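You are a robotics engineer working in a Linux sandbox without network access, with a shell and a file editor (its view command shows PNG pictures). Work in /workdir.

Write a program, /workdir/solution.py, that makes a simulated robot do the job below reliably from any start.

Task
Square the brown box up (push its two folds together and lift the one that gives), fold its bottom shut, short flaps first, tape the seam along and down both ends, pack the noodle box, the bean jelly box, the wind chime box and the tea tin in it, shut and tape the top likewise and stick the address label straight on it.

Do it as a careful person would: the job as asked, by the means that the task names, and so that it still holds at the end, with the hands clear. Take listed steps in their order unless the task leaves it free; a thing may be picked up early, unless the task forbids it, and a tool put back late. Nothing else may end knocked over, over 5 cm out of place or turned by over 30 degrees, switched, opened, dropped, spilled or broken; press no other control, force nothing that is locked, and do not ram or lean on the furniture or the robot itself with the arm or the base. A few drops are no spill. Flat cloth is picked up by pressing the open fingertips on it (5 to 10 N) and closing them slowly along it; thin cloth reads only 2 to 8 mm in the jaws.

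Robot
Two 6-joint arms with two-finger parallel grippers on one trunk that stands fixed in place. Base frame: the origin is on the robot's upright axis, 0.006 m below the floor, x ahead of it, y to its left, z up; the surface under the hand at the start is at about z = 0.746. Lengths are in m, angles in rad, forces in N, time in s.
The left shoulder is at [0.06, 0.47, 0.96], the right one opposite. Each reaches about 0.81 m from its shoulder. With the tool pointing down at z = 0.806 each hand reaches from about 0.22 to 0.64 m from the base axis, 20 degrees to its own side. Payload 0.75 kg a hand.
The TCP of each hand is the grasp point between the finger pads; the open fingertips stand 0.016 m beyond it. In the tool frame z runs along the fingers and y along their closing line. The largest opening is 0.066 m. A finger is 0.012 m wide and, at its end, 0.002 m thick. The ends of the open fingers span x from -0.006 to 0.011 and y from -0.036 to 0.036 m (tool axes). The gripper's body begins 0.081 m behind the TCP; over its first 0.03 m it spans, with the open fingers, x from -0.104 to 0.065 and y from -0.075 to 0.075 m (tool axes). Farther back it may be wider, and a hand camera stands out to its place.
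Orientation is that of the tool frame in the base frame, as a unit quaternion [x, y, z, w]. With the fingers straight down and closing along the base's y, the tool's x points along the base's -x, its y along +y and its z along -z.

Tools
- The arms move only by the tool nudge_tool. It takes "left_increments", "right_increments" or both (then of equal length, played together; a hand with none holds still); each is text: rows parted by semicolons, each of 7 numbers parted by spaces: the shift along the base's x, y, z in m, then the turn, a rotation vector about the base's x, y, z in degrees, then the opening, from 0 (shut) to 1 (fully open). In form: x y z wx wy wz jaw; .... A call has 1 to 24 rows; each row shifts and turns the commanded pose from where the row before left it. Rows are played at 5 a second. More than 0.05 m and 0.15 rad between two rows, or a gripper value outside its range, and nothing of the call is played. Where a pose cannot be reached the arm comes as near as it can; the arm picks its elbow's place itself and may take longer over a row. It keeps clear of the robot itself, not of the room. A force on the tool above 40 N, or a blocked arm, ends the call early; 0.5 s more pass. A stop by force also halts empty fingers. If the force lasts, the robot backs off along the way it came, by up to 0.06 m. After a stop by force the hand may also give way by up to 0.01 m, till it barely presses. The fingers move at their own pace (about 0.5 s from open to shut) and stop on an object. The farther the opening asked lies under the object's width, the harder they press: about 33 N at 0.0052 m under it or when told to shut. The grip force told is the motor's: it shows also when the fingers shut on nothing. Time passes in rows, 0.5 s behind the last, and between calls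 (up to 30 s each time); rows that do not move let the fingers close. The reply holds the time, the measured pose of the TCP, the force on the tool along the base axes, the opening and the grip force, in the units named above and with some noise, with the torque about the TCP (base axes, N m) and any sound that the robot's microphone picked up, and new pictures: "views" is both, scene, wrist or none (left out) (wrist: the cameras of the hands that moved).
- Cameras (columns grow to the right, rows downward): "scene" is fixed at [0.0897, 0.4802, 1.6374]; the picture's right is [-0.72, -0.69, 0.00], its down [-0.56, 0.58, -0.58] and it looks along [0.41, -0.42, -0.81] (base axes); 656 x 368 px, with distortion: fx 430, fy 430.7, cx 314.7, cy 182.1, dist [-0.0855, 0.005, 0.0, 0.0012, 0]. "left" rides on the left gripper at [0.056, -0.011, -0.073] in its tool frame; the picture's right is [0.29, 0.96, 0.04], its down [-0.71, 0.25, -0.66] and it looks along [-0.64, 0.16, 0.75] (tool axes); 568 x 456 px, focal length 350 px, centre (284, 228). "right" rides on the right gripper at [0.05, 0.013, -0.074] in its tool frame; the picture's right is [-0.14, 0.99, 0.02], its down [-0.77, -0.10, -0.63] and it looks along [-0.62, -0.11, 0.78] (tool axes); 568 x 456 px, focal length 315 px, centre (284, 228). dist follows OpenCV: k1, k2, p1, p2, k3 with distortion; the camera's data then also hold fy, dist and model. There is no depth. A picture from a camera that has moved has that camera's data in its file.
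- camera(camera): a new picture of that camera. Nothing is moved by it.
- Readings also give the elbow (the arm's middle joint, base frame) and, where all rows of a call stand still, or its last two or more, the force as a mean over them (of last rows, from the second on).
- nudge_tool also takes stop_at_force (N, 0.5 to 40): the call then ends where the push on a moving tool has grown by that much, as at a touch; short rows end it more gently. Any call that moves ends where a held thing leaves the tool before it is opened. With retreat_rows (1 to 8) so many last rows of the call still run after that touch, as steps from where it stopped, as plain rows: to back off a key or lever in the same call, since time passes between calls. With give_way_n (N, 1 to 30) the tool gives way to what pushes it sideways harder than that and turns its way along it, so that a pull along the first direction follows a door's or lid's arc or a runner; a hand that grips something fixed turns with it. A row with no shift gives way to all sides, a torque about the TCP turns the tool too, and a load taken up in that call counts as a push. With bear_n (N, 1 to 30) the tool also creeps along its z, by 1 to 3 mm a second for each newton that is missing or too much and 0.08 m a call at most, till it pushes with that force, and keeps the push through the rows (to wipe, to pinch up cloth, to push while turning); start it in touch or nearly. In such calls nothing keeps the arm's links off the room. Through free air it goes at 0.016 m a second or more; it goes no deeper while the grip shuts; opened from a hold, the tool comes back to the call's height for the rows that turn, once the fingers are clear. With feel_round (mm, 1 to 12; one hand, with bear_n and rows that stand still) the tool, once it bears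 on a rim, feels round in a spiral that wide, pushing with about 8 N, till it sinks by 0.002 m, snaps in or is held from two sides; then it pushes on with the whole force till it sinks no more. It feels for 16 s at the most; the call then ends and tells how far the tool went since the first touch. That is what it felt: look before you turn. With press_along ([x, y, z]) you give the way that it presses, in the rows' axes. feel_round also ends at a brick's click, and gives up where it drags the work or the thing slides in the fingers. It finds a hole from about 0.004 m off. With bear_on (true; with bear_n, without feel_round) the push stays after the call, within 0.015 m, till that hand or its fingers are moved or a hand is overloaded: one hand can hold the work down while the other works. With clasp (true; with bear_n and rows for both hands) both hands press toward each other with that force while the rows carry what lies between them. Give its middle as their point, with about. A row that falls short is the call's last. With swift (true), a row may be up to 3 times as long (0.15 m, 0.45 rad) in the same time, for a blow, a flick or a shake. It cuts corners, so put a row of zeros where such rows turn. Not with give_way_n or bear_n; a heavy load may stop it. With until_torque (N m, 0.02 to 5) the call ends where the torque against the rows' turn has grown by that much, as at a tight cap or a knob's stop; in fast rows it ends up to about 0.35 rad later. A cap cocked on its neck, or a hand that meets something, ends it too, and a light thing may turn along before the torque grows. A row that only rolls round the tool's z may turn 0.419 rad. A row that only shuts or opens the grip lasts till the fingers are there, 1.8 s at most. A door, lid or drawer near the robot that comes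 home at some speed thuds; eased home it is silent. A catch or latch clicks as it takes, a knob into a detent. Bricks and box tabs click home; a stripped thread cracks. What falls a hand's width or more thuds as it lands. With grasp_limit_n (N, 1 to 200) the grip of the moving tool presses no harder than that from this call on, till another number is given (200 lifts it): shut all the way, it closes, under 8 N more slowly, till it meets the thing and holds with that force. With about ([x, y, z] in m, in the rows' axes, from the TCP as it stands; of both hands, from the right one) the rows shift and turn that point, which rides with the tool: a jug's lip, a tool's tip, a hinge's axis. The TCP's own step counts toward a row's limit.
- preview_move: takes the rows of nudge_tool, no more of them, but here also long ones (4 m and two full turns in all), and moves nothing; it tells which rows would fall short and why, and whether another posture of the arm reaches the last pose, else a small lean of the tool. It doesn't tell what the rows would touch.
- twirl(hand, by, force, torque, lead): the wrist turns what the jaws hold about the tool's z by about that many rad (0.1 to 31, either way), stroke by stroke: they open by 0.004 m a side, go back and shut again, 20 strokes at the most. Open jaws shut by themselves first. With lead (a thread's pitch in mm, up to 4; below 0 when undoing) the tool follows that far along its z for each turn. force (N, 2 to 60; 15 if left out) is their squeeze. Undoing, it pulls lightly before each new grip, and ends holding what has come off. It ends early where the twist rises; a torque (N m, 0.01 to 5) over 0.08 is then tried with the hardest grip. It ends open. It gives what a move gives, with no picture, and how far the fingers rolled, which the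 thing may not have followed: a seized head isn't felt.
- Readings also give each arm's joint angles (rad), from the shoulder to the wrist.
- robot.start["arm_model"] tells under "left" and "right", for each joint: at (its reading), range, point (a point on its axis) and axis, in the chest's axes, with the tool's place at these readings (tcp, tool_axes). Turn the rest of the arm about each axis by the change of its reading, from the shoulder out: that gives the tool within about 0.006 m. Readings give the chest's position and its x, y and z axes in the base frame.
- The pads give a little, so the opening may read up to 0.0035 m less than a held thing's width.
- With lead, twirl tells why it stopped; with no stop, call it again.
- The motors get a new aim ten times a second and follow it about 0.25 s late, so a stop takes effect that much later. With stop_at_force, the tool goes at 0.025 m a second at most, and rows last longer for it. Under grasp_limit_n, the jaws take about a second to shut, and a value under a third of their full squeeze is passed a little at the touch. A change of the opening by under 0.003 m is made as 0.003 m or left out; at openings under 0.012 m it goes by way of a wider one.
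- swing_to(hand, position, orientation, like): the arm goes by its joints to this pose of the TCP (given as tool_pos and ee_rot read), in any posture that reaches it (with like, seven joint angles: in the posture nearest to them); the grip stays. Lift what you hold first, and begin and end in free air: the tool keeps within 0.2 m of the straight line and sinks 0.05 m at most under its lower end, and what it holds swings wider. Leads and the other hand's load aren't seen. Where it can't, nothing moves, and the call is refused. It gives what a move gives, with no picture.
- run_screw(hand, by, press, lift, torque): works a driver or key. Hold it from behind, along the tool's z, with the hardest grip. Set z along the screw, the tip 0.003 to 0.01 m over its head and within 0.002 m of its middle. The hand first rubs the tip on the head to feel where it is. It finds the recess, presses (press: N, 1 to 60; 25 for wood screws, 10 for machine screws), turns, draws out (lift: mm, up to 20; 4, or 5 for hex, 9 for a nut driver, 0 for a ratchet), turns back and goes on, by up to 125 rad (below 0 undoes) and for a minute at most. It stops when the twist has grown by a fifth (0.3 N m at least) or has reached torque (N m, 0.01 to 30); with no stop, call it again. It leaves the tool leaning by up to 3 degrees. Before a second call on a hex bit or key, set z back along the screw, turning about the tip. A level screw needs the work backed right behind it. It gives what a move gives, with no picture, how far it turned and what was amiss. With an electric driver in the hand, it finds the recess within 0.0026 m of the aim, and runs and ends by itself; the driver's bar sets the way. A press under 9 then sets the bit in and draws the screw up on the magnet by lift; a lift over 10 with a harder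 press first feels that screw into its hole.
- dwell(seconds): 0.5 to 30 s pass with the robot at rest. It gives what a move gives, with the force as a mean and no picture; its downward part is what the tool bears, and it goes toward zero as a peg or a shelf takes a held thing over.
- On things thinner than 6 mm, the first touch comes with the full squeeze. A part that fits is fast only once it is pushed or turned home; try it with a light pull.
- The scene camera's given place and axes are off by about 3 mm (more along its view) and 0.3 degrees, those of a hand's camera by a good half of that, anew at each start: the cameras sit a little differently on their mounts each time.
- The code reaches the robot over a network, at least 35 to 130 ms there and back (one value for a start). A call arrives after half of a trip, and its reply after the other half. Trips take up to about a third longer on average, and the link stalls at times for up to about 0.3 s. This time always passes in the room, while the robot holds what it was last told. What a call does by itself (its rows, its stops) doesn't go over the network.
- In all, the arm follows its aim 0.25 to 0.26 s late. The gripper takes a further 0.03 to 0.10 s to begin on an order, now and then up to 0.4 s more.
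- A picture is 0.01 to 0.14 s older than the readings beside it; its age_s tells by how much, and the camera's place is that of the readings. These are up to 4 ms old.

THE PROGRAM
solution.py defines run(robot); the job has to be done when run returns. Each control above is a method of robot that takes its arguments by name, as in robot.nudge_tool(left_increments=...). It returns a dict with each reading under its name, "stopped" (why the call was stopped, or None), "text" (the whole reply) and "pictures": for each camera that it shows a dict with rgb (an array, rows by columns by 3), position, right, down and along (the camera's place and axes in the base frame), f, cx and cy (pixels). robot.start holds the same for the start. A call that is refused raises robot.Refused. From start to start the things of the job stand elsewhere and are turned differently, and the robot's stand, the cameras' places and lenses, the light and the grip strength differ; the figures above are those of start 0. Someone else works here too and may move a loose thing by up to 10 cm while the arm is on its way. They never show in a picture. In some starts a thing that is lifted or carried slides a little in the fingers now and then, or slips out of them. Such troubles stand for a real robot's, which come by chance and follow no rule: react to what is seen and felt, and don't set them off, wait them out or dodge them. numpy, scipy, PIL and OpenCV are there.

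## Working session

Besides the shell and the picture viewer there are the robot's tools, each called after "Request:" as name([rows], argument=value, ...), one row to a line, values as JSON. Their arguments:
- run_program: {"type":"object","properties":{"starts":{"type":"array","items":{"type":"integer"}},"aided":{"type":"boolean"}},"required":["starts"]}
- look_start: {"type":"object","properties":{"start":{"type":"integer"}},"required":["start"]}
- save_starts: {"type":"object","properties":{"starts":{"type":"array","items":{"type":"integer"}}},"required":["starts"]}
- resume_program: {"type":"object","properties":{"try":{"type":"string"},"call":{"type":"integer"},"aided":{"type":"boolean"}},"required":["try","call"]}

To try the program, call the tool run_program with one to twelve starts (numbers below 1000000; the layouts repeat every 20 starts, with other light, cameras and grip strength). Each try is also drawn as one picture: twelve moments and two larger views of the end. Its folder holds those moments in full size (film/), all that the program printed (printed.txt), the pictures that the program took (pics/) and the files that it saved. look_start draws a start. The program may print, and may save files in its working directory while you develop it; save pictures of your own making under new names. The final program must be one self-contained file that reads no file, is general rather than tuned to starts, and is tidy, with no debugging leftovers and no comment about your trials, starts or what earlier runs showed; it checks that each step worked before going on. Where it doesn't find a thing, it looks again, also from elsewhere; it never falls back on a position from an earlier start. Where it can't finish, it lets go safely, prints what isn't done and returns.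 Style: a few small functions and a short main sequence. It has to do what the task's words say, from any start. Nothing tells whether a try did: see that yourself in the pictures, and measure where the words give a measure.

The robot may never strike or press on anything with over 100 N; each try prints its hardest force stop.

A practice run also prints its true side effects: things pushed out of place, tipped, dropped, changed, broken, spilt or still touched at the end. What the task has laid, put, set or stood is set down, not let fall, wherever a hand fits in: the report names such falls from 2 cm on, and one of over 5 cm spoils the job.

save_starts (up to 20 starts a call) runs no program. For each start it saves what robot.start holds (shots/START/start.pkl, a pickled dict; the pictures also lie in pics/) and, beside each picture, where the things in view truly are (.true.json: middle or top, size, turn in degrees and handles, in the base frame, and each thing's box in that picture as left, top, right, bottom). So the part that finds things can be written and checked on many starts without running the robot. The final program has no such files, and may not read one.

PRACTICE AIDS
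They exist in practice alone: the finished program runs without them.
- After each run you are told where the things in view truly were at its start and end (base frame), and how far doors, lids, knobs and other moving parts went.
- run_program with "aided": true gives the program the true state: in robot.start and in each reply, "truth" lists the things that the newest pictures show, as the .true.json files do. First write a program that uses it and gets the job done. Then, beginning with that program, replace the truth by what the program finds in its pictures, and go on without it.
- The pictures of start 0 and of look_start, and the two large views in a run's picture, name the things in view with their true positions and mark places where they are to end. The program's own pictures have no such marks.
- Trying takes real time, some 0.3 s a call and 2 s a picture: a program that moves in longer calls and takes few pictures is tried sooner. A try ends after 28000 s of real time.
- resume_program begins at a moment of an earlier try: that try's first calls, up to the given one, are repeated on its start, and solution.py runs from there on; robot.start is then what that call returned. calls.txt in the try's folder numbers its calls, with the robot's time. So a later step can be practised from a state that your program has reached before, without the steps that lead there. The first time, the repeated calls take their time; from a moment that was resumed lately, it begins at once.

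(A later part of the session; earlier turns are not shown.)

```bash
cd /workdir && cat src/b_arm.py
```

```text
# ---------------------------------------------------------------- arms

UPPER_ARM, FOREARM, HAND, CRANK = 0.3059, 0.300, 0.200, 0.1965
JOINT_LOW = vec(-3.0, -1.78, 0.06, -3.0, -1.8, -3.0)
JOINT_HIGH = vec(3.0, 1.19, 3.05, 3.0, 2.15, 3.0)
FRICTION = vec(0.002, 0.016, 0.005, 0.002, 0.003, 0.003)  # how far a joint trails its command
STIFFNESS = vec(110, 270, 700, 85, 140, 16)  # N m / rad
LEVER = vec(0.5, 0.5, 0.4, 0.2, 0.22, 0.12)  # about how far a joint moves the hand, m / rad
PARKED = vec(-0.1, -0.4, 1.8, 0, 1.6, 0)
OPEN = 0.066
TIP = shift(0.003, 0, 0.016)  # midway between the fingertips, in the tool frame

Plan = namedtuple("Plan", "cost q way choice")


def tip_at(T, p, z, y):
    """The tool pose with the fingertips at p, the fingers along z and closing along y, all in the frame T."""
    return T @ pointing(p, z, y) @ inv(TIP)


def finger_parts(opening):
    """The corners of the two fingers in the tool frame."""
    sections = [((-0.002, 0.008), (0.0, 0.002), 0.016), ((-0.03, 0.03), (0.005, 0.031), -0.054),
                ((-0.03, 0.03), (0.0, 0.031), -0.072)]
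    return [np.array([(xs[i], side * (opening / 2 + ys[j]), z) for i in (0, 1) for j in (0, 1) for xs, ys, z in ends])
            for side in (-1, 1) for ends in zip(sections, sections[1:])]


PALM = [span(BASE, low, high).corners for low, high in (
    ((-0.02, -0.075, -0.096), (0.02, 0.075, -0.072)), ((-0.035, -0.04, -0.2), (0.035, 0.04, -0.096)),
    ((0.02, -0.03, -0.11), (0.068, 0.03, -0.067)), ((-0.117, -0.027, -0.145), (-0.035, 0.027, -0.092)))]


@lru_cache(maxsize=None)
def hand_skin(opening):
    return np.vstack([skin(part, 0.011) for part in finger_parts(opening)] + [skin(part, 0.016) for part in PALM])


class Arm:
    """Kinematics and state of one arm. Joint angles are the true ones unless named otherwise."""

    def __init__(self, name, start):
        self.name = name
        self.sign = -1.0 if name == "left" else 1.0
        self.shoulder = np.add(start["chest position"], start["arm_model"][name]["point"][1])
        tool = pose(start[name + "_tool_pos"], Rotation.from_quat(start[name + "_ee_rot"]).as_matrix())
        self.camera = inv(tool) @ camera_pose(start["pictures"][name])
        self.mount_error = BASE
        self.offset = np.zeros(6)  # true joint angles less their readings
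        self.opening = OPEN
        self.carry()
        self.read(start)
        self.lose_track()

    def read(self, reply):
        self.reading = np.delete(reply[self.name + "_joint angles"], 2)
        self.width = reply[self.name + "_gripper_width"]

    def lose_track(self):
        """Guess the commanded pose from the readings, till the next swing sets it anew."""
        self.lost = True
        self.trim = np.zeros(6)  # lasting difference between reading and command
        self.lead = np.zeros(6)  # how far the command runs ahead to overcome friction
        self.goal = self.q
        self.command = self.step_to(self.q)

    def carry(self, blocks=(), weight=0.0):
        """Note what the hand holds: its blocks in the tool frame, and its weight in N."""
        self.cargo, self.weight = list(blocks), weight
        self.cargo_skin = [skin(block.corners) if len(block.shape) == len(CUBE) else block.corners for block in blocks]

    @property
    def q(self):
        return self.reading + self.offset

    @property
    def at(self):
        """Where the tool is."""
        return self.fk(self.q)

    @property
    def aim(self):
        """Where the tool was last sent."""
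        return self.fk(self.goal)

    def links(self, q):
        """Elbow, wrist and tool pose."""
        base = rot(Z * self.sign * q[0])
        elbow = self.shoulder + base @ vec(np.sin(q[1] + CRANK), 0, np.cos(q[1] + CRANK)) * UPPER_ARM
        fore = base @ rot(Y * (q[1] + q[2]))
        wrist = elbow + fore[:, 2] * FOREARM
        R = fore @ rot(Z * self.sign * q[3]) @ rot(Y * q[4]) @ rot(Z * self.sign * q[5])
        return elbow, wrist, pose(wrist + R[:, 2] * HAND, R)

    def fk(self, q):
        return self.links(q)[2]

    def postures(self, T):
        """All joint angles that put the tool at T."""
        w = T[:3, 3] - T[:3, 2] * HAND - self.shoulder
        d = norm(w)
        if not 0.2 < d < UPPER_ARM + FOREARM - 0.006:
            return []
        yaw, lean = np.arctan2(w[1], w[0]), np.arctan2(np.hypot(w[0], w[1]), w[2])
        upper = lean - np.arccos((UPPER_ARM ** 2 + d * d - FOREARM ** 2) / (2 * UPPER_ARM * d)) - CRANK
        fore = lean + np.arccos((FOREARM ** 2 + d * d - UPPER_ARM ** 2) / (2 * FOREARM * d))
        M = (rot(Z * yaw) @ rot(Y * fore)).T @ T[:3, :3]
        both = [vec(self.sign * yaw, upper, fore - upper, self.sign * np.arctan2(k * M[1, 2], k * M[0, 2]),
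                    k * np.arccos(np.clip(M[2, 2], -1, 1)), self.sign * np.arctan2(k * M[2, 1], -k * M[2, 0]))
                for k in (1, -1)]
        return [q for q in both if np.all((JOINT_LOW < q - self.offset) & (q - self.offset < JOINT_HIGH))]

    def ik(self, T, near):
        found = self.postures(T)
        if not found:
            raise Trouble(f"the {self.name} hand cannot reach {T[:3, 3].round(3)}")
        return min(found, key=lambda q: np.abs(q - near).sum())

    def strain(self, q):
        """How awkward a posture is: stretched out, near a straight wrist or near a stop. 1 is the most to use."""
        stretch = norm(self.links(q)[1] - self.shoulder) + 0.009 * self.weight
        to_stop = np.minimum(q - self.offset - JOINT_LOW, JOINT_HIGH - q + self.offset).min()
        return max((stretch - 0.5) / 0.075, (0.45 - abs(q[4] - self.offset[4])) / 0.25, (0.3 - to_stop) / 0.27, 0)

    def give(self, q, force, point):
        """How far the joints give under a force at a point of the tool frame."""
        elbow, wrist, T = self.links(q)
        across = rot(Z * self.sign * q[0]) @ Y
        axes = [Z * self.sign, across, across, unit(wrist - elbow) * self.sign,
                T[:3, :3] @ rot(-Z * self.sign * q[5]) @ Y, T[:3, 2] * self.sign]
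        levers = apply(T, point) - [self.shoulder, self.shoulder, elbow, wrist, wrist, wrist]
        return np.sum(np.cross(levers, force) * axes, axis=1) / STIFFNESS

    def pressing(self, T, force, point=TIP[:3, 3]):
        """The pose to aim at so that the tool, held up at T, presses with that force."""
        q = self.ik(T, self.goal)
        return self.fk(q + self.give(q, force, point))

    def sag(self, q):
        """How far the joints give under the weight of the arm and its cargo."""
        elbow, wrist, T = self.links(q)
        out = rot(Z * self.sign * q[0]) @ X
        hand, fore = T[:3, 3] - wrist, unit(wrist - elbow)
        pitch_axis = T[:3, :3] @ rot(-Z * self.sign * q[5]) @ Y
        a, b, c = (elbow - self.shoulder) @ out, (wrist - elbow) @ out, hand @ out
        own = vec(0, 0.088 * a + 0.03 * b + 0.025 * c - 0.005, 0.023 * b,
                  -0.044 * self.sign * np.cross(fore, hand)[2], -0.018 * np.cross(pitch_axis, hand)[2], 0)
        return own + (self.give(q, -self.weight * Z, self.cargo[0].T[:3, 3]) if self.weight else 0)

    def step_to(self, q):
        """Make q the goal and return the command that brings the arm there."""
        self.lead = np.clip(self.lead + 4 * (q - self.goal), -FRICTION, FRICTION)
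        self.goal = q
        return self.fk(q - self.offset + self.lead - self.sag(q) - self.trim)

    def hand_points(self, T, tips=True):
        """Points on the hand and its cargo, or on the hand without its fingertips."""
        points = hand_skin(round(max(self.opening, self.width if self.cargo else 0), 3))
        return apply(T, np.vstack([points] + self.cargo_skin) if tips else points[points[:, 2] < -0.03])

    def limbs(self, q):
        """Upper arm and forearm as blocks."""
        elbow, wrist, _ = self.links(q)
        across = rot(Z * self.sign * q[0]) @ Y
        return [Block(pointing((a + b) / 2, b - a, across), vec(thick, 0.09, 0.35))
                for a, b, thick in ((self.shoulder, elbow, 0.13), (elbow, wrist, 0.07))]

    def blocks(self, q):
        """The whole arm as an obstacle."""
        T = self.fk(q)
        hand = [span(T, part.min(0), part.max(0)) for part in finger_parts(self.opening) + PALM]
        return hand + self.limbs(q) + [block.moved(T) for block in self.cargo]

    def choose(self, way_of, blocks, touched=(), **ranges):
        """The best of the ways way_of(**choice), for all choices from the ranges; early values are preferred.

        A way is a list of tool poses. Only the fingertips and the cargo may come near the touched blocks.
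        """
        best = Plan(np.inf, None, None, None)
        for ranks in sorted(itertools.product(*(range(len(values)) for values in ranges.values())), key=sum):
            if 0.06 * sum(ranks) > best.cost:
                break
            choice = {name: values[k] for (name, values), k in zip(ranges.items(), ranks)}
            way = way_of(**choice)
            cost, q = self.effort(way)
            cost += 0.06 * sum(ranks)
            tight = 0.0
            for T in way:
                if cost + tight < best.cost:
                    room = min(clearance(self.hand_points(T), blocks), clearance(self.hand_points(T, False), touched))
                    tight = max(tight, max(1.5 - room / 0.009, 0) ** 2)
            if cost + tight < best.cost:
                best = Plan(cost + tight, q, way, choice)
        return best

    def effort(self, way):
        """How hard it is on the arm to follow a way, and the posture to begin it in."""
        options = [(np.inf, None)]
        for q in self.postures(way[0]):
            try:
                path = list(itertools.accumulate(way[1:], lambda near, T: self.ik(T, near), initial=q))
            except Trouble:
                continue
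            flips = any(np.abs(b - a)[3:].max() > 1.2 + 1.5 * apart(A, B)[1]
                        for a, b, A, B in zip(path, path[1:], way, way[1:]))
            if not flips:
                options.append((max(map(self.strain, path)) ** 3 + 0.15 * norm((q - self.goal) * LEVER), q))
        return min(options, key=lambda option: option[0])

    def exits(self, q):
        """Short chains of postures that lead from q out into free air."""
        T = self.fk(q)
        inward = unit((self.shoulder - T[:3, 3]) * (1, 1, 0))
        chains = [[q]]
        for back, up in itertools.product((0, 0.05), (0, 0.06, 0.14, 0.24)):
            steps = [-back * T[:3, 2]] * (back > 0) + [-back * T[:3, 2] + up * (Z + inward * up)] * (up > 0)
            if steps and all(self.postures(shift(step) @ T) for step in steps):
                chains.append([q] + [self.ik(shift(step) @ T, q) for step in steps])
        chains = [chain for chain in chains if all(self.strain(k) < max(1, self.strain(q)) for k in chain[1:])]
        return chains + [chain + [vec(chain[-1][0], -0.1, 1.6, *chain[-1][3:])] for chain in chains]

    def route(self, q, blocks):
        """The shortest chain of joint moves from the present goal to q that keeps clear of the blocks."""
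        def room(k):
            forearm = self.limbs(k)[1].corners
            return min(clearance(self.hand_points(self.fk(k)), blocks),
                       clearance(np.vstack(np.linspace(forearm[::2], forearm[1::2], 8)), blocks) + 0.01)

        @lru_cache(maxsize=None)
        def free(a, b):
            count = int(norm(np.subtract(a, b) * LEVER) / 0.014) + 2
            return all(room(k) > min(0.02, *(gap - 0.003 + 0.1 * norm((k - end) * LEVER) for end, gap in ends))
                       for k in np.random.default_rng(0).permutation(np.linspace(a, b, count)))

        ends = [(k, room(k)) for k in (self.goal, q)]
        chains = [out + back[::-1] for out, back in itertools.product(self.exits(self.goal), self.exits(q))]
        for chain in sorted(chains, key=lambda chain: np.linalg.norm(np.diff(chain, axis=0) * LEVER, axis=1).sum()):
            if all(free(tuple(a), tuple(b)) for a, b in zip(chain, chain[1:])):
                return chain
        raise Trouble(f"there is no clear way for the {self.name} arm")


def row_text(A, B, opening):
    return " ".join(f"{v:.6f}" for v in (*(B - A)[:3, 3], *np.degrees(rotvec(B @ inv(A))), min(opening / OPEN, 1)))


class Motion:
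    """Moves both arms."""

    def __init__(self, robot):
        self.robot = robot
        self.left, self.right = self.arms = Arm("left", robot.start), Arm("right", robot.start)

    def other(self, arm):
        return self.right if arm is self.left else self.left

    def call(self, control, arms=(), **arguments):
        """Use one of the robot's controls, which moves the given arms."""
        try:
            reply = getattr(self.robot, control)(**arguments)
        except self.robot.Refused as refusal:
            raise Trouble(f"the robot refused a move: {refusal}")
        for arm in self.arms:
            arm.read(reply)
        if reply["stopped"] or "out of reach" in reply["text"]:
            for arm in arms:
                arm.lose_track()
            raise Trouble(f"a move was cut short: {reply['stopped'] or 'out of reach'}")
        return reply

    def wait(self, seconds):
        self.call("dwell", seconds=seconds)

    def swing(self, arm, q):
        """Go to q through free air; this also makes the commanded pose known."""
        arm.command, arm.lost = arm.step_to(q), False
        self.call("swing_to", [arm], hand=arm.name, position=arm.command[:3, 3].tolist(),
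                  orientation=Rotation.from_matrix(arm.command[:3, :3]).as_quat().tolist(),
                  like=np.insert(q - arm.offset, 2, 0).tolist())

    def play(self, paths, **options):
        """Follow joint paths, one for each arm that moves; the shorter path waits at its end."""
        rows = {arm: [] for arm in paths}
        for k in range(max(map(len, paths.values()))):
            targets = {arm: arm.step_to(path[min(k, len(path) - 1)]) for arm, path in paths.items()}
            parts = max(int(max(apart(arm.command, T) / (0.048, 0.145))) + 1 for arm, T in targets.items())
            for arm, T in targets.items():
                way = [blend(arm.command, T, part / parts) for part in range(parts + 1)]
                rows[arm] += [row_text(A, B, arm.opening) for A, B in zip(way, way[1:])]
                arm.command = T
        count = len(next(iter(rows.values())))
        for chunk in np.array_split(np.arange(count), (count + 23) // 24):
            texts = {arm.name + "_increments": ";".join(rows[arm][k] for k in chunk) for arm in paths}
            self.call("nudge_tool", paths, **texts, **options)

    def move(self, ways, speed=0.1):
        """Go along straight lines through the given poses, the arms keeping in step."""
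        paths = {arm: [arm.goal] for arm in ways}
        for targets in zip(*ways.values()):
            legs = {arm: (arm.fk(paths[arm][-1]), T) for arm, T in zip(ways, targets)}
            parts = max(int(max(apart(*leg) / (speed / 5, min(speed * 1.4, 0.13)))) + 1 for leg in legs.values())
            for (arm, leg), k in itertools.product(legs.items(), range(parts)):
                paths[arm].append(arm.ik(blend(*leg, (k + 1) / parts), paths[arm][-1]))
                if np.abs(paths[arm][-1] - paths[arm][-2]).max() > 0.7:
                    raise Trouble(f"the {arm.name} wrist would flip")
        self.play({arm: path[1:] for arm, path in paths.items()})

    def go(self, arm, *way, speed=0.1):
        self.move({arm: way}, speed)

    def travel(self, arm, q, blocks):
        """Go to the posture q by a clear route."""
        blocks = blocks + self.other(arm).blocks(self.other(arm).q)
        for last_try in (False, False, True):
            chain = arm.route(q, blocks)
            pace = np.maximum(LEVER / (0.025 if arm.cargo else 0.045), 1 / 0.16)
            path = [k for a, b in zip(chain, chain[1:]) for k in np.linspace(a, b, int(norm((b - a) * pace)) + 2)[1:]]
            try:
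                if arm.lost:
                    self.swing(arm, path[0])
                return self.play({arm: path})
            except Trouble:
                if last_try:
                    raise

    def settle(self, *arms):
        """In free air, take out what is left between goal and reading."""
        for _ in range(3):
            off = [arm for arm in arms if max(apart(arm.at, arm.aim) / (0.0015, 0.008)) > 1]
            if not off:
                return
            for arm in off:
                error = arm.q - arm.goal
                arm.trim = np.clip(arm.trim + 0.8 * error, -0.04, 0.04)
                arm.lead = np.clip(arm.lead - 4 * error, -FRICTION, FRICTION)
            self.play({arm: [arm.goal] for arm in off})

    def grip(self, arm, opening, force=200):
        arm.opening = opening
        self.play({arm: [arm.goal] * 2}, grasp_limit_n=force)
```

```bash
cd /workdir && cat src/c_view.py src/d_things.py tmp/cal.py dev/data.py
```

```text
# ---------------------------------------------------------------- pictures

MAP_CELL = 0.004
MAP = np.stack(np.meshgrid(np.arange(0.1, 0.9, MAP_CELL), np.arange(-0.75, 0.75, MAP_CELL), [0]), -1)[:, :, 0]


def camera_pose(picture):
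    axes = np.column_stack([picture["right"], picture["down"], picture["along"]])
    return pose(picture["position"], Rotation.from_matrix(axes).as_matrix())


def ramp(values, zero, one):
    return np.clip((values - zero) / (one - zero), 0, 1)


def sample(image, pixels):
    """The image's values at a grid of pixels, NaN outside it."""
    grid = np.clip(pixels, -9, 9999).astype(np.float32)
    return cv2.remap(np.float32(image), grid[..., 0], grid[..., 1], cv2.INTER_LINEAR, borderValue=(np.nan,) * 3)


class View:
    """A picture with its camera and with the arms' readings at that moment."""

    def __init__(self, picture, arms, arm=None):
        self.raw = np.asarray(picture["rgb"])
        self.f = vec(picture["f"], picture.get("fy", picture["f"]))
        self.c = vec(picture["cx"], picture["cy"]) - 0.5
        self.dist = np.array(picture.get("dist", np.zeros(5)), float)
        self.told, self.arm = camera_pose(picture), arm
        self.states = {other: (other.reading, other.width, other.cargo) for other in arms}
        self.white = np.ones(3)
        self.correct(BASE)

    def correct(self, scene_error):
        """Put the camera where it truly is."""
        if self.arm:
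            reading = self.states[self.arm][0]
            self.T = self.arm.fk(reading + self.arm.offset) @ inv(self.arm.fk(reading)) @ self.told @ self.arm.mount_error
        else:
            self.T = self.told @ scene_error

    def project(self, points):
        v = (points - self.T[:3, 3]) @ self.T[:3, :3]
        depth = np.maximum(v[..., 2], 1e-3)
        x, y = v[..., 0] / depth, v[..., 1] / depth
        k1, k2, p1, p2, k3 = self.dist
        r2 = np.minimum(x * x + y * y, 2.0)
        gain = 1 + r2 * (k1 + r2 * (k2 + r2 * k3))
        return np.stack([x * gain + 2 * p1 * x * y + p2 * (r2 + 2 * x * x),
                         y * gain + p1 * (r2 + 2 * y * y) + 2 * p2 * x * y], -1) * self.f + self.c

    def cover(self, bodies):
        """The pixels that convex bodies, each given by its corners, take up."""
        mask = np.zeros(self.raw.shape[:2], np.uint8)
        for corners in bodies:
            if apply(inv(self.T), corners)[:, 2].min() > -0.02:
                hull = cv2.convexHull(np.int32(np.clip(self.project(corners), -3e4, 3e4) * 8))
                cv2.fillConvexPoly(mask, hull, 1, shift=3)
        return mask

    def hidden(self, blocks=(), cargo=True):
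        """The pixels that show the robot or one of the blocks."""
        bodies = [block.corners for block in blocks]
        for arm, (reading, width, held) in self.states.items():
            q = reading + arm.offset
            parts = finger_parts(width) + PALM * (arm is not self.arm) + [block.corners for block in held] * cargo
            bodies += [apply(arm.fk(q), part) for part in parts]
            bodies += [limb.corners for limb in arm.limbs(q) if arm is not self.arm]
        return cv2.dilate(self.cover(bodies), np.ones((7, 7) if self.arm else (3, 3))) > 0

    def table_grey(self, height):
        """Colours of the grey pixels in the middle of the table, each scaled to a mean of 1."""
        grid = MAP[70:290:2, 50:140:2] + height * Z
        colours = sample(np.where(self.hidden()[..., None], np.nan, self.raw), self.project(grid)).reshape(-1, 3)
        high, low = colours.max(1), colours.min(1)
        colours = colours[(high < 248) & (low > 55) & (high < 1.45 * low)]
        return colours / colours.mean(1, keepdims=True)

    @cached_property
    def rgb(self):
        return np.float32(np.minimum(self.raw / self.white, 255 / self.white.max()))

    @cached_property
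    def tint(self):
        """Hue (0 red, 60 yellow, 120 green, 240 blue) and strength of each pixel's colour."""
        r, g, b = cv2.split(np.log(cv2.GaussianBlur(self.rgb, (0, 0), 0.7) + 12))
        return cv2.cartToPolar(r - (g + b) / 2, (g - b) * 0.866, angleInDegrees=True)[::-1]

    @cached_property
    def lightness(self):
        """Each pixel's brightness against that of the picture's light parts."""
        grey = self.rgb.max(2)
        return grey / np.percentile(grey, 88)


def tinted(hue, spread, weakest, strongest=9.0):
    """A colour: a function that tells for each pixel of a view how like it is, from 0 to 1."""
    def likeness(view):
        hues, strength = view.tint
        return (ramp(np.abs(wrap(hues - hue)), spread + 8, spread) * ramp(strength, 0.55 * weakest, weakest)
                * ramp(strength, 1.25 * strongest, strongest))
    return likeness


def dark(view):
    return ramp(view.lightness, 0.72, 0.58) * ramp(view.tint[1], 0.42, 0.3)


def not_dark(view):
    return 1 - dark(view)


def search(views, parts, hidden, yaws, near=None):
    """Where on the table a thing is most likely to lie, as x, y and yaw.

    The parts are (block, colour) pairs of the thing at the origin. Each should show its colour, and its surroundings not.
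    """
    maps = []
    for block, colour in parts:
        grid = MAP + block.T[2, 3] * Z
        seen = np.array([sample(np.where(mask, np.nan, colour(view)), view.project(grid)) for view, mask in zip(views, hidden)])
        maps.append(np.float32((np.nansum(seen, 0) + 0.05) / (np.isfinite(seen).sum(0) + 0.3)))
    allowed = np.linalg.norm(MAP[..., :2] - near[:2], axis=2) < near[2] if near is not None else 1
    best = (-np.inf,)
    for yaw in yaws:
        score = 0
        for (block, _), likeness in zip(parts, maps):
            outline = apply(turn(Z, yaw), block.corners)[:, :2] / MAP_CELL
            half = int(np.abs(outline).max()) + 6
            inside = np.zeros((2 * half + 1,) * 2, np.float32)
            cv2.fillConvexPoly(inside, cv2.convexHull(np.int32((outline + half) * 8)), 1, shift=3)
            around = cv2.dilate(inside, np.ones((11, 11))) - cv2.dilate(inside, np.ones((3, 3)))
            score = score + cv2.filter2D(likeness, -1, inside / inside.sum() - around / around.sum())
        score = score * allowed
        cell = np.unravel_index(score.argmax(), score.shape)
        best = max(best, (score[cell] / len(parts), *MAP[cell][:2], yaw))
    return vec(*best[1:])


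def outline_points(view, bodies, hidden, merged):
    """Points on the visible outline of convex bodies, as weights on their corners, and the outward directions there."""
    pixels = view.project(np.vstack(bodies))
    count = len(pixels)
    weights, normals, first = [np.zeros((0, count))], [np.zeros((0, 2))], 0
    for corners in bodies:
        hull = first + cv2.convexHull(np.float32(pixels[first:first + len(corners)]), returnPoints=False)[:, 0]
        first += len(corners)
        for i, j in zip(hull, np.roll(hull, -1)):
            edge = pixels[j] - pixels[i]
            if 1.5 < norm(edge) < 3000:
                t = np.linspace(0, 1, 2 * int(norm(edge) / 7) + 3)[1::2]
                weights.append(np.zeros((len(t), count)))
                weights[-1][:, i], weights[-1][:, j] = 1 - t, t
                normals.append(np.tile(unit((edge[1], -edge[0])), (len(t), 1)))
    weights, normals = np.vstack(weights), np.vstack(normals)
    if len(weights):
        at = view.project(weights @ np.vstack(bodies))[None]
        keep = (sample(hidden, at)[0] == 0) & (sample(view.cover(bodies * merged), at + 2.5 * normals)[0] < 0.3)
        weights, normals = weights[keep], normals[keep]
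    return weights, normals


def find_edges(view, likeness, pixels, normals, reach, merged):
    """How far out along each normal the colour ends; NaN where it is not seen to end."""
    steps = np.arange(-reach - 5.0, reach + 6.0)
    lines = pixels[:, None] + normals[:, None] * steps[:, None]
    beside = normals[:, None, ::-1] * (1.5, -1.5)
    like = sample(likeness, lines)
    rgb = np.mean([sample(view.rgb, lines + k * beside) for k in (-1, 0, 1)], axis=0)
    middle = np.arange(5, len(steps) - 5)
    inside, outside = (np.max([like[:, middle + side * k] for k in ks], axis=0) for side, ks in ((-1, (2, 3)), (1, (3,))))
    slope = np.nan_to_num(np.linalg.norm(np.gradient(rgb, axis=1), axis=2))
    sharp = np.sqrt(slope[:, middle] / (slope[:, middle] + 12))
    score = np.nan_to_num(inside - merged * outside) * sharp * (1 - 0.15 * np.abs(steps[middle]) / reach)
    score *= (slope[:, middle] >= slope[:, middle - 1]) & (slope[:, middle] >= slope[:, middle + 1])
    rows, best = np.arange(len(pixels)), middle[score.argmax(1)]
    before, peak, after = (slope[rows, best + k] for k in (-1, 0, 1))
    fraction = np.clip((before - after) / (2 * (before + after - 2 * peak) - 1e-6), -0.5, 0.5)
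    return np.where(score.max(1) > 0.22, steps[best] + fraction, np.nan)


def fit(views, bodies_of, guess, doubt, colour, hidden, reaches=(12, 8, 5, 3, 2), merged=True):
    """Adjust the values until the outline of bodies_of(values) lies on the colour's edges in the views.

    bodies_of gives a function from a view to the convex bodies to be seen in it. doubt tells how far off each
    guess may be. Returns the values and, for each view, how many outline points there are and how many of them fit.
    """
    likeness = [np.where(mask, np.nan, colour(view)) for view, mask in zip(views, hidden)]

    def misses(change):
        bodies = bodies_of(guess + change * doubt)
        return [np.sum((view.project(weights @ np.vstack(bodies(view))) - edge) * normals, axis=1)
                for view, weights, normals, edge in marks]

    def residuals(change):
        miss = np.nan_to_num(np.concatenate(misses(change))) / scale
        return np.r_[np.sign(miss) * np.sqrt(np.log1p(miss ** 2)) * 0.5, change]

    change = np.zeros(len(guess))
    for reach in reaches:
        bodies, marks, scale = bodies_of(guess + change * doubt), [], max(reach / 4, 0.7)
        for view, like, mask in zip(views, likeness, hidden):
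            weights, normals = outline_points(view, bodies(view), mask, merged)
            edge = view.project(weights @ np.vstack(bodies(view)))
            if len(edge):
                edge += normals * find_edges(view, like, edge, normals, reach if view.arm else reach // 3 + 2, merged)[:, None]
            marks.append((view, weights, normals, edge))
        change = least_squares(residuals, change, max_nfev=6, ftol=1e-3).x
    return guess + change * doubt, np.array([(len(miss), np.sum(np.abs(miss) < 2)) for miss in misses(change)])


# ---------------------------------------------------------------- the things of the job

BROWN = tinted(36, 13, 0.26, 0.62)
CARD, FLAP = 0.004, 0.0813
SHORT, LONG = (0, 2), (1, 3)  # the walls, counted round the box from the one on its +x side
HALF = (0.115, 0.08, 0.115, 0.08)  # from the box's middle to the inside of each wall
HINGE = (0.0465, 0.0505, 0.0465, 0.0505)  # from the middle of each wall to its flaps


class Carton:
    """The brown box. Its x runs along the seams and its z toward the end that is being worked on."""

    def __init__(self, T, corner=2.0, upper=(0, 0, 0, 0), lower=(0, 0, 0, 0)):
        self.T, self.corner = T, corner  # the corner angle is 90 when the box is square
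        self.upper, self.lower = vec(*upper), vec(*lower)  # how far each flap is folded inward

    def wall(self, k):
        """The frame in the middle of a wall's inner face, with x outward."""
        if k in SHORT:
            return self.T @ turn(Z, 90 * k) @ level(HALF[k], 0, 0, self.corner - 90)
        return self.T @ turn(Z, 90 * k) @ shift(HALF[k] * sin(self.corner), -HALF[k] * cos(self.corner), 0)

    def walls(self):
        return [span(self.wall(k), (0, -HALF[k - 1], -HINGE[k]), (CARD, HALF[k - 1], HINGE[k])) for k in range(4)]

    def flaps(self, end):
        return [span(self.wall(k) @ shift(0, 0, end * HINGE[k]) @ turn(Y, -end * angle),
                     (0, 0.0027 - HALF[k - 1], 0), (CARD, HALF[k - 1] - 0.0027, end * FLAP))
                for k, angle in enumerate(self.upper if end > 0 else self.lower)]

    def blocks(self):
        return self.walls() + self.flaps(1) + self.flaps(-1)


def same_in_all(blocks):
    bodies = [block.corners for block in blocks]
    return lambda view: bodies


def lying_carton(x, y, table, yaw, corner):
    return Carton(level(x, y, table + CARD + HALF[1] * sin(corner), yaw) @ turn(X, 90), corner)


import sys,time; sys.path.insert(0,'/workdir/dev')
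from data import *
def small(v): return pose(v[:3],rot(v[3:]))
def calibrate(arms,V,views):
    A=list(arms.values())
    g=search(views,[(span(BASE,(-.195,-.13,.745),(.195,.13,.755)),BROWN)],[v.hidden() for v in views],range(-130,-49,4))
    def bodies(p):
        for a,k in zip(A,(p[10:22],p[22:])): a.offset,a.mount_error=k[:6],small(k[6:])
        for v in views: v.correct(small(p[4:10]))
        return same_in_all(lying_carton(*p[:4],2).blocks())
    doubt=np.r_[.02,.02,.012,5,.003,.003,.005,.005,.005,.005,[.03,.004,.004,.05,.035,.03,.0015,.0015,.0025,.003,.003,.003]*2]
    guess=np.r_[g[:2],.741,g[2],np.zeros(30)]
    p,c=fit(views,bodies,guess,doubt,BROWN,[v.hidden() for v in views],(70,40,20,8,4,2))
    bodies(p)
    for v in V: v.correct(small(p[4:10]))
    return p,c,g
if __name__=='__main__':
  out=[]
  for s,arms,V,T in surveys():
    balance(V); t=time.time(); views=V[:1]+[v for v in V if v.tag=='cal']
    p,c,g=calibrate(arms,V,views); tr=true_flatbox(T)
    print(s,'%.1fs'%(time.time()-t),'search',((g-tr[[0,1,3]])*(1e3,1e3,1)).round(),'fit',((p[:4]-tr)*(1e3,1e3,1e3,1)).round(1),(c[:,1]/(c[:,0]+.1)*100).astype(int),'\n    ',(p[4:]*1000).round().astype(int))
    out.append((s,arms,V,T,p))
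  pickle.dump(out,open('/workdir/tmp/cal.pkl','wb'))
  b=[k.corners for k in lying_carton(*p[:4],2).blocks()]; sheet([draw(v,b) for v in views[:12:2]],3,.9)
import sys; sys.path.insert(0,'/workdir/dev')
from lab import *
def surveys():
    for f in sorted(glob.glob('/workdir/runs/*/survey.pkl')):
        D=pickle.load(open(f,'rb')); arms={n:Arm(n,D['start']) for n in('left','right')}; V=[]
        for e in D['views']:
            for n,a in arms.items(): a.reading,a.width=e['states'][n]
            v=View(e['pic'],list(arms.values()),arms.get(e['cam'])); v.tag=e['tag']; v.cam=e['cam']; v.truth={t['name']:t for t in e['truth']}; V.append(v)
        yield f.split('/')[-2].split('start')[1],arms,V,D['truth']
def balance(V,z=.74):
    for cam in('scene','left','right'):
        W=[v for v in V if v.cam==cam]; w=np.median(np.vstack([v.table_grey(z) for v in W]),0)
        for v in W: v.white=w
def draw(v,bodies,hidden=None,colour=None,merged=True,zoom=None):
    im=np.ascontiguousarray(v.rgb.clip(0,255).astype(np.uint8)[...,::-1]); h=v.hidden() if hidden is None else hidden
    im[h]=im[h]*.5+(60,0,60)
    if colour: im=np.uint8(im*.6+colour(v)[...,None]*(0,100,100))
    w,n=outline_points(v,bodies,h,merged); P=v.project(w@np.vstack(bodies))
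    if zoom:
        K=v.project(np.vstack(bodies)).clip(-50,700); c=(K.max(0)+K.min(0))/2; s=zoom/(np.ptp(K,axis=0).max()*1.3+10); M=np.array([[s,0,zoom/2-s*c[0]],[0,s,zoom/2-s*c[1]]]); im=cv2.warpAffine(im,M,(zoom,zoom),flags=cv2.INTER_CUBIC); P=P*s+M[:,2]
    for p in P: cv2.circle(im,np.int32(p*8),8,(0,255,0),-1,cv2.LINE_AA,3)
    return im
def sheet(ims,cols,sc=1):
    ims=[cv2.resize(i,None,fx=sc,fy=sc,interpolation=cv2.INTER_AREA) for i in ims]; H=max(i.shape[0] for i in ims);W=max(i.shape[1] for i in ims)
    ims=[np.pad(i,((0,H-i.shape[0]),(0,W-i.shape[1]),(0,0))) for i in ims]
    while len(ims)%cols: ims.append(np.zeros_like(ims[0]))
    cv2.imwrite('/workdir/tmp/a.png',np.vstack([np.hstack(ims[i:i+cols]) for i in range(0,len(ims),cols)]))
def true_flatbox(T):
    P=[(-.08,0,'brown box'),(.0799,0,'brown box back wall'),(-.1151,0,'brown box left wall'),(.115,0,'brown box right wall')]
    for u,w,h in((-.08,'front',.0911),(.0799,'back',.0911),(-.1151,'left',.0872),(.115,'right',.0872)): P+=[(u,h,f'brown box {w} top flap'),(u,-h,f'brown box {w} bottom flap')]
    P=[p for p in P if p[2] in T]; A=np.array([complex(*p[:2]) for p in P]); B=np.array([complex(*T[p[2]]['centre'][:2]) for p in P])
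    r=np.sum((B-B.mean())*np.conj(A-A.mean())); r/=abs(r); c=B.mean()-r*A.mean()
    z=np.mean([T[n]['centre'][2]-d for n,d in(('brown box',.002),('brown box back wall',.0116),('brown box left wall',.0088),('brown box right wall',.0048)) if n in T])
    return vec(c.real,c.imag,z,np.degrees(np.angle(r)))
```

```bash
cd /workdir && cat dev/lab.py
```

```text
"""Development helpers: loads src/*.py into this namespace, logs, truth."""
import glob, pickle, sys, traceback
for _f in sorted(glob.glob('/workdir/src/*.py')):
    exec(compile(open(_f).read(), _f, 'exec'))
np.set_printoptions(precision=3, suppress=True, linewidth=200)
_log = None; DRY = False
def log(*a):
    global _log
    if _log is None: _log = open('log.txt', 'a')
    print(*a, file=_log, flush=True)
STD = ('clock','left_','right_','chest','left joints','right joints')
class Spy:
    """Counts calls and logs anything unusual in replies."""
    def __init__(s, robot, n=0): s._r = robot; s.n = n; s.start = robot.start; s.Refused = robot.Refused; s.truth = {}
    def __getattr__(s, name):
        def call(**kw):
            s.n += 1
            r = getattr(s._r, name)(**kw)
            extra = [l for l in r['text'].split('\n') if not l.startswith(STD+('stops so far',)) and l != 'taken']
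            if extra: log('  #', s.n, name, extra)
            if r['pictures'] and 'truth' in r: s.fresh = {t['name']: t for t in r['truth']}; s.truth.update(s.fresh)
            return r
        return call
def box_state(spy, cams=('scene',)):
    T = {}
    for c in cams: spy.camera(camera=c); T.update(spy.fresh)
    s = ' '.join(''.join(w[0] for w in n.split()[2:]) + '=%.0f' % t['now'] for n, t in sorted(T.items(), key=lambda k: k[0].split()[::-1]) if 'now' in t)
    b = T.get('brown box'); i = T.get('brown box inside')
    return f"[{spy.n}] {s} | " + (f"{b['centre']} {b['yaw']} {b['tilt']}" if b else '') + (f" in {i['top']} {i['yaw']}" if i else '')
def err(arm): return ((arm.at - arm.aim)[:3, 3] * 1000).round(1)
def ortho(v, T, xr, yr, res=0.0004, grid=0.02):
    """Picture resampled on the xy plane of pose T, x to the right and y up, with a grid."""
    xs = np.arange(*xr, res); ys = np.arange(*yr, res)[::-1]
    G = np.stack([*np.meshgrid(xs, ys), np.zeros((len(ys), len(xs)))], -1)
    im = np.nan_to_num(v.sample(v.project(apply(T, G)))).astype(np.uint8)[..., ::-1].copy()
    if grid:
        o = im.copy()
        for g in np.arange(np.ceil(xr[0]/grid), xr[1]/grid) * grid:
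            c = int((g - xr[0]) / res); cv2.line(o, (c, 0), (c, len(ys)), (0, 255, 0) if abs(g) > 1e-6 else (0, 0, 255))
        for g in np.arange(np.ceil(yr[0]/grid), yr[1]/grid) * grid:
            r = int((ys[0] - g) / res); cv2.line(o, (0, r), (len(xs), r), (0, 255, 0) if abs(g) > 1e-6 else (0, 0, 255))
        im = cv2.addWeighted(im, 0.7, o, 0.3, 0)
        for g in np.arange(np.ceil(xr[0]/grid), xr[1]/grid) * grid: cv2.putText(im, '%d' % round(g*1000), (int((g - xr[0]) / res) + 1, 10), 0, 0.35, (0, 0, 255))
        for g in np.arange(np.ceil(yr[0]/grid), yr[1]/grid) * grid: cv2.putText(im, '%d' % round(g*1000), (1, int((ys[0] - g) / res) - 1), 0, 0.35, (0, 0, 255))
    return im
import os
def save(m, name, **extra):
    """Checkpoint: resume with resume_program(try, call=n)."""
    if DRY: return
    spy = m.robot; m.take(spy.dwell(seconds=0.5)); m.robot = None
    print(name, os.path.basename(os.getcwd()), spy.n, key(m.reply), file=open('/workdir/ckpt/index.txt', 'a'))
    os.makedirs('/workdir/ckpt', exist_ok=True)
    pickle.dump((m, spy.n, spy.truth, extra), open('/workdir/ckpt/%s.pkl' % key(m.reply), 'wb')); m.robot = spy
    log('CKPT', name, os.path.basename(os.getcwd()), 'call', spy.n, 't', m.reply['clock'])
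def key(r): return '%.1f_%.4f_%.4f' % (r['clock'], sum(r['left_tool_pos']), sum(r['right_tool_pos']))
def load(robot):
    k = vec(*map(float, key(robot.start).split('_')))
    f = min(glob.glob('/workdir/ckpt/*.pkl'), key=lambda f: norm((vec(*map(float, os.path.basename(f)[:-4].split('_'))) - k) * (0.001, 1, 1)))
    m, n, truth, extra = pickle.load(open(f, 'rb')); m.robot = Spy(robot, n); m.robot.truth = truth
    if key(robot.start) != os.path.basename(f)[:-4]: log('loaded', f, key(robot.start))
    m.take(robot.start)
    return m, m.robot, extra
def guard(f):
    def run(robot):
        try: f(robot)
        except Exception: log(''.join(traceback.format_exc().splitlines(True)[-7:]))
    return run
def tip(B,p,z,y): return B@pointing(p,z,y)@inv(TIP)
def boot7(robot):
    spy=Spy(robot); m=Motion(spy,robot.start); L,R=m.arms
    L.offset=vec(-0.2,-0.1,0.1,0,0.6,-1.1)*0.03; R.offset=vec(0.1,0.1,-0.1,0,-0.3,1.2)*0.03
    for a in m.arms: a.camera=camera_mount(a.name,robot.start); m.swing(a,vec(0.3,-0.3,1.9,0,1.4,0.3))
    return m,spy
def cam_at(arm,target,direction,dist,right):
    """tool pose whose camera looks at target; `right` = picture's right"""
    z=unit(direction); y=unit(np.cross(z,right))
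    return pointing(np.asarray(target)-z*dist,z,y)@inv(arm.camera)
def snap(m,arm):
    r=m.robot.camera(camera=arm.name); return View(r['pictures'][arm.name],arm)
def thing(spy,name):
    t=spy.truth.get(name,{}); return {k:t[k] for k in ('centre','yaw','tilt','handles','size') if k in t}
ROLLER0=vec(.1415,-.0505,.029)
def true_gun_in_hand(spy,R):
    """tool pose in the gun frame"""
    spy.camera(camera='right'); t=spy.truth['red tape gun']; c,h=apply(inv(R.at),[t['centre'],t['handles'][0]])
    x=unit((c-h)*(1,0,1)); T=pose((c[0],0.017,c[2]),np.column_stack([x,Y,np.cross(x,Y)]))@shift(0,0,-.029)
    return inv(T)
def true_flat(spy,name,cam='scene'):
    spy.camera(camera=cam); t=spy.truth[name]; return flat(*t['centre'][:2],t['foot_top_z'][0],t['yaw'])
def true_box(spy,cams=('scene',)):
    """frame: x left->right wall, y front->back, z toward the bottom flaps; returns T, a"""
    T={}
    for c in cams: spy.camera(camera=c); T.update(spy.fresh)
    walls={k:T['brown box %s wall'%k] for k in ('left','right','back') if 'brown box %s wall'%k in T}
    a=np.mean([180-w['now'] if k=='back' else w['now'] for k,w in walls.items()]) if walls else 90
    s=vec(cos(a),sin(a),0); n=vec(sin(a),-cos(a),0)
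    mid={'front':-.08*s-.002*Y,'back':.08*s+.002*Y,'left':-.115*X-.002*n,'right':.115*X+.002*n}
    P=[(mid['front'],T['brown box']['centre'])] if 'brown box' in T else []
    P+=[(mid[k],w['centre']) for k,w in walls.items()]
    for k in mid:
        for e,sg in (('bottom',1),('top',-1)):
            f=T.get(f'brown box {k} {e} flap')
            if f: P.append((mid[k]+sg*Z*(.0505 if k in('front','back') else .0465),f['pivot']))
    A,Bm=np.array(P).transpose(1,0,2); Rm=Rotation.align_vectors(Bm-Bm.mean(0),A-A.mean(0))[0].as_matrix()
    return pose(Bm.mean(0)-Rm@A.mean(0),Rm),a
def ptxt(T): return f"{T[:3,3].round(3)} yaw {yaw_of(T):.1f} up {T[2,:3].round(2)}"
```

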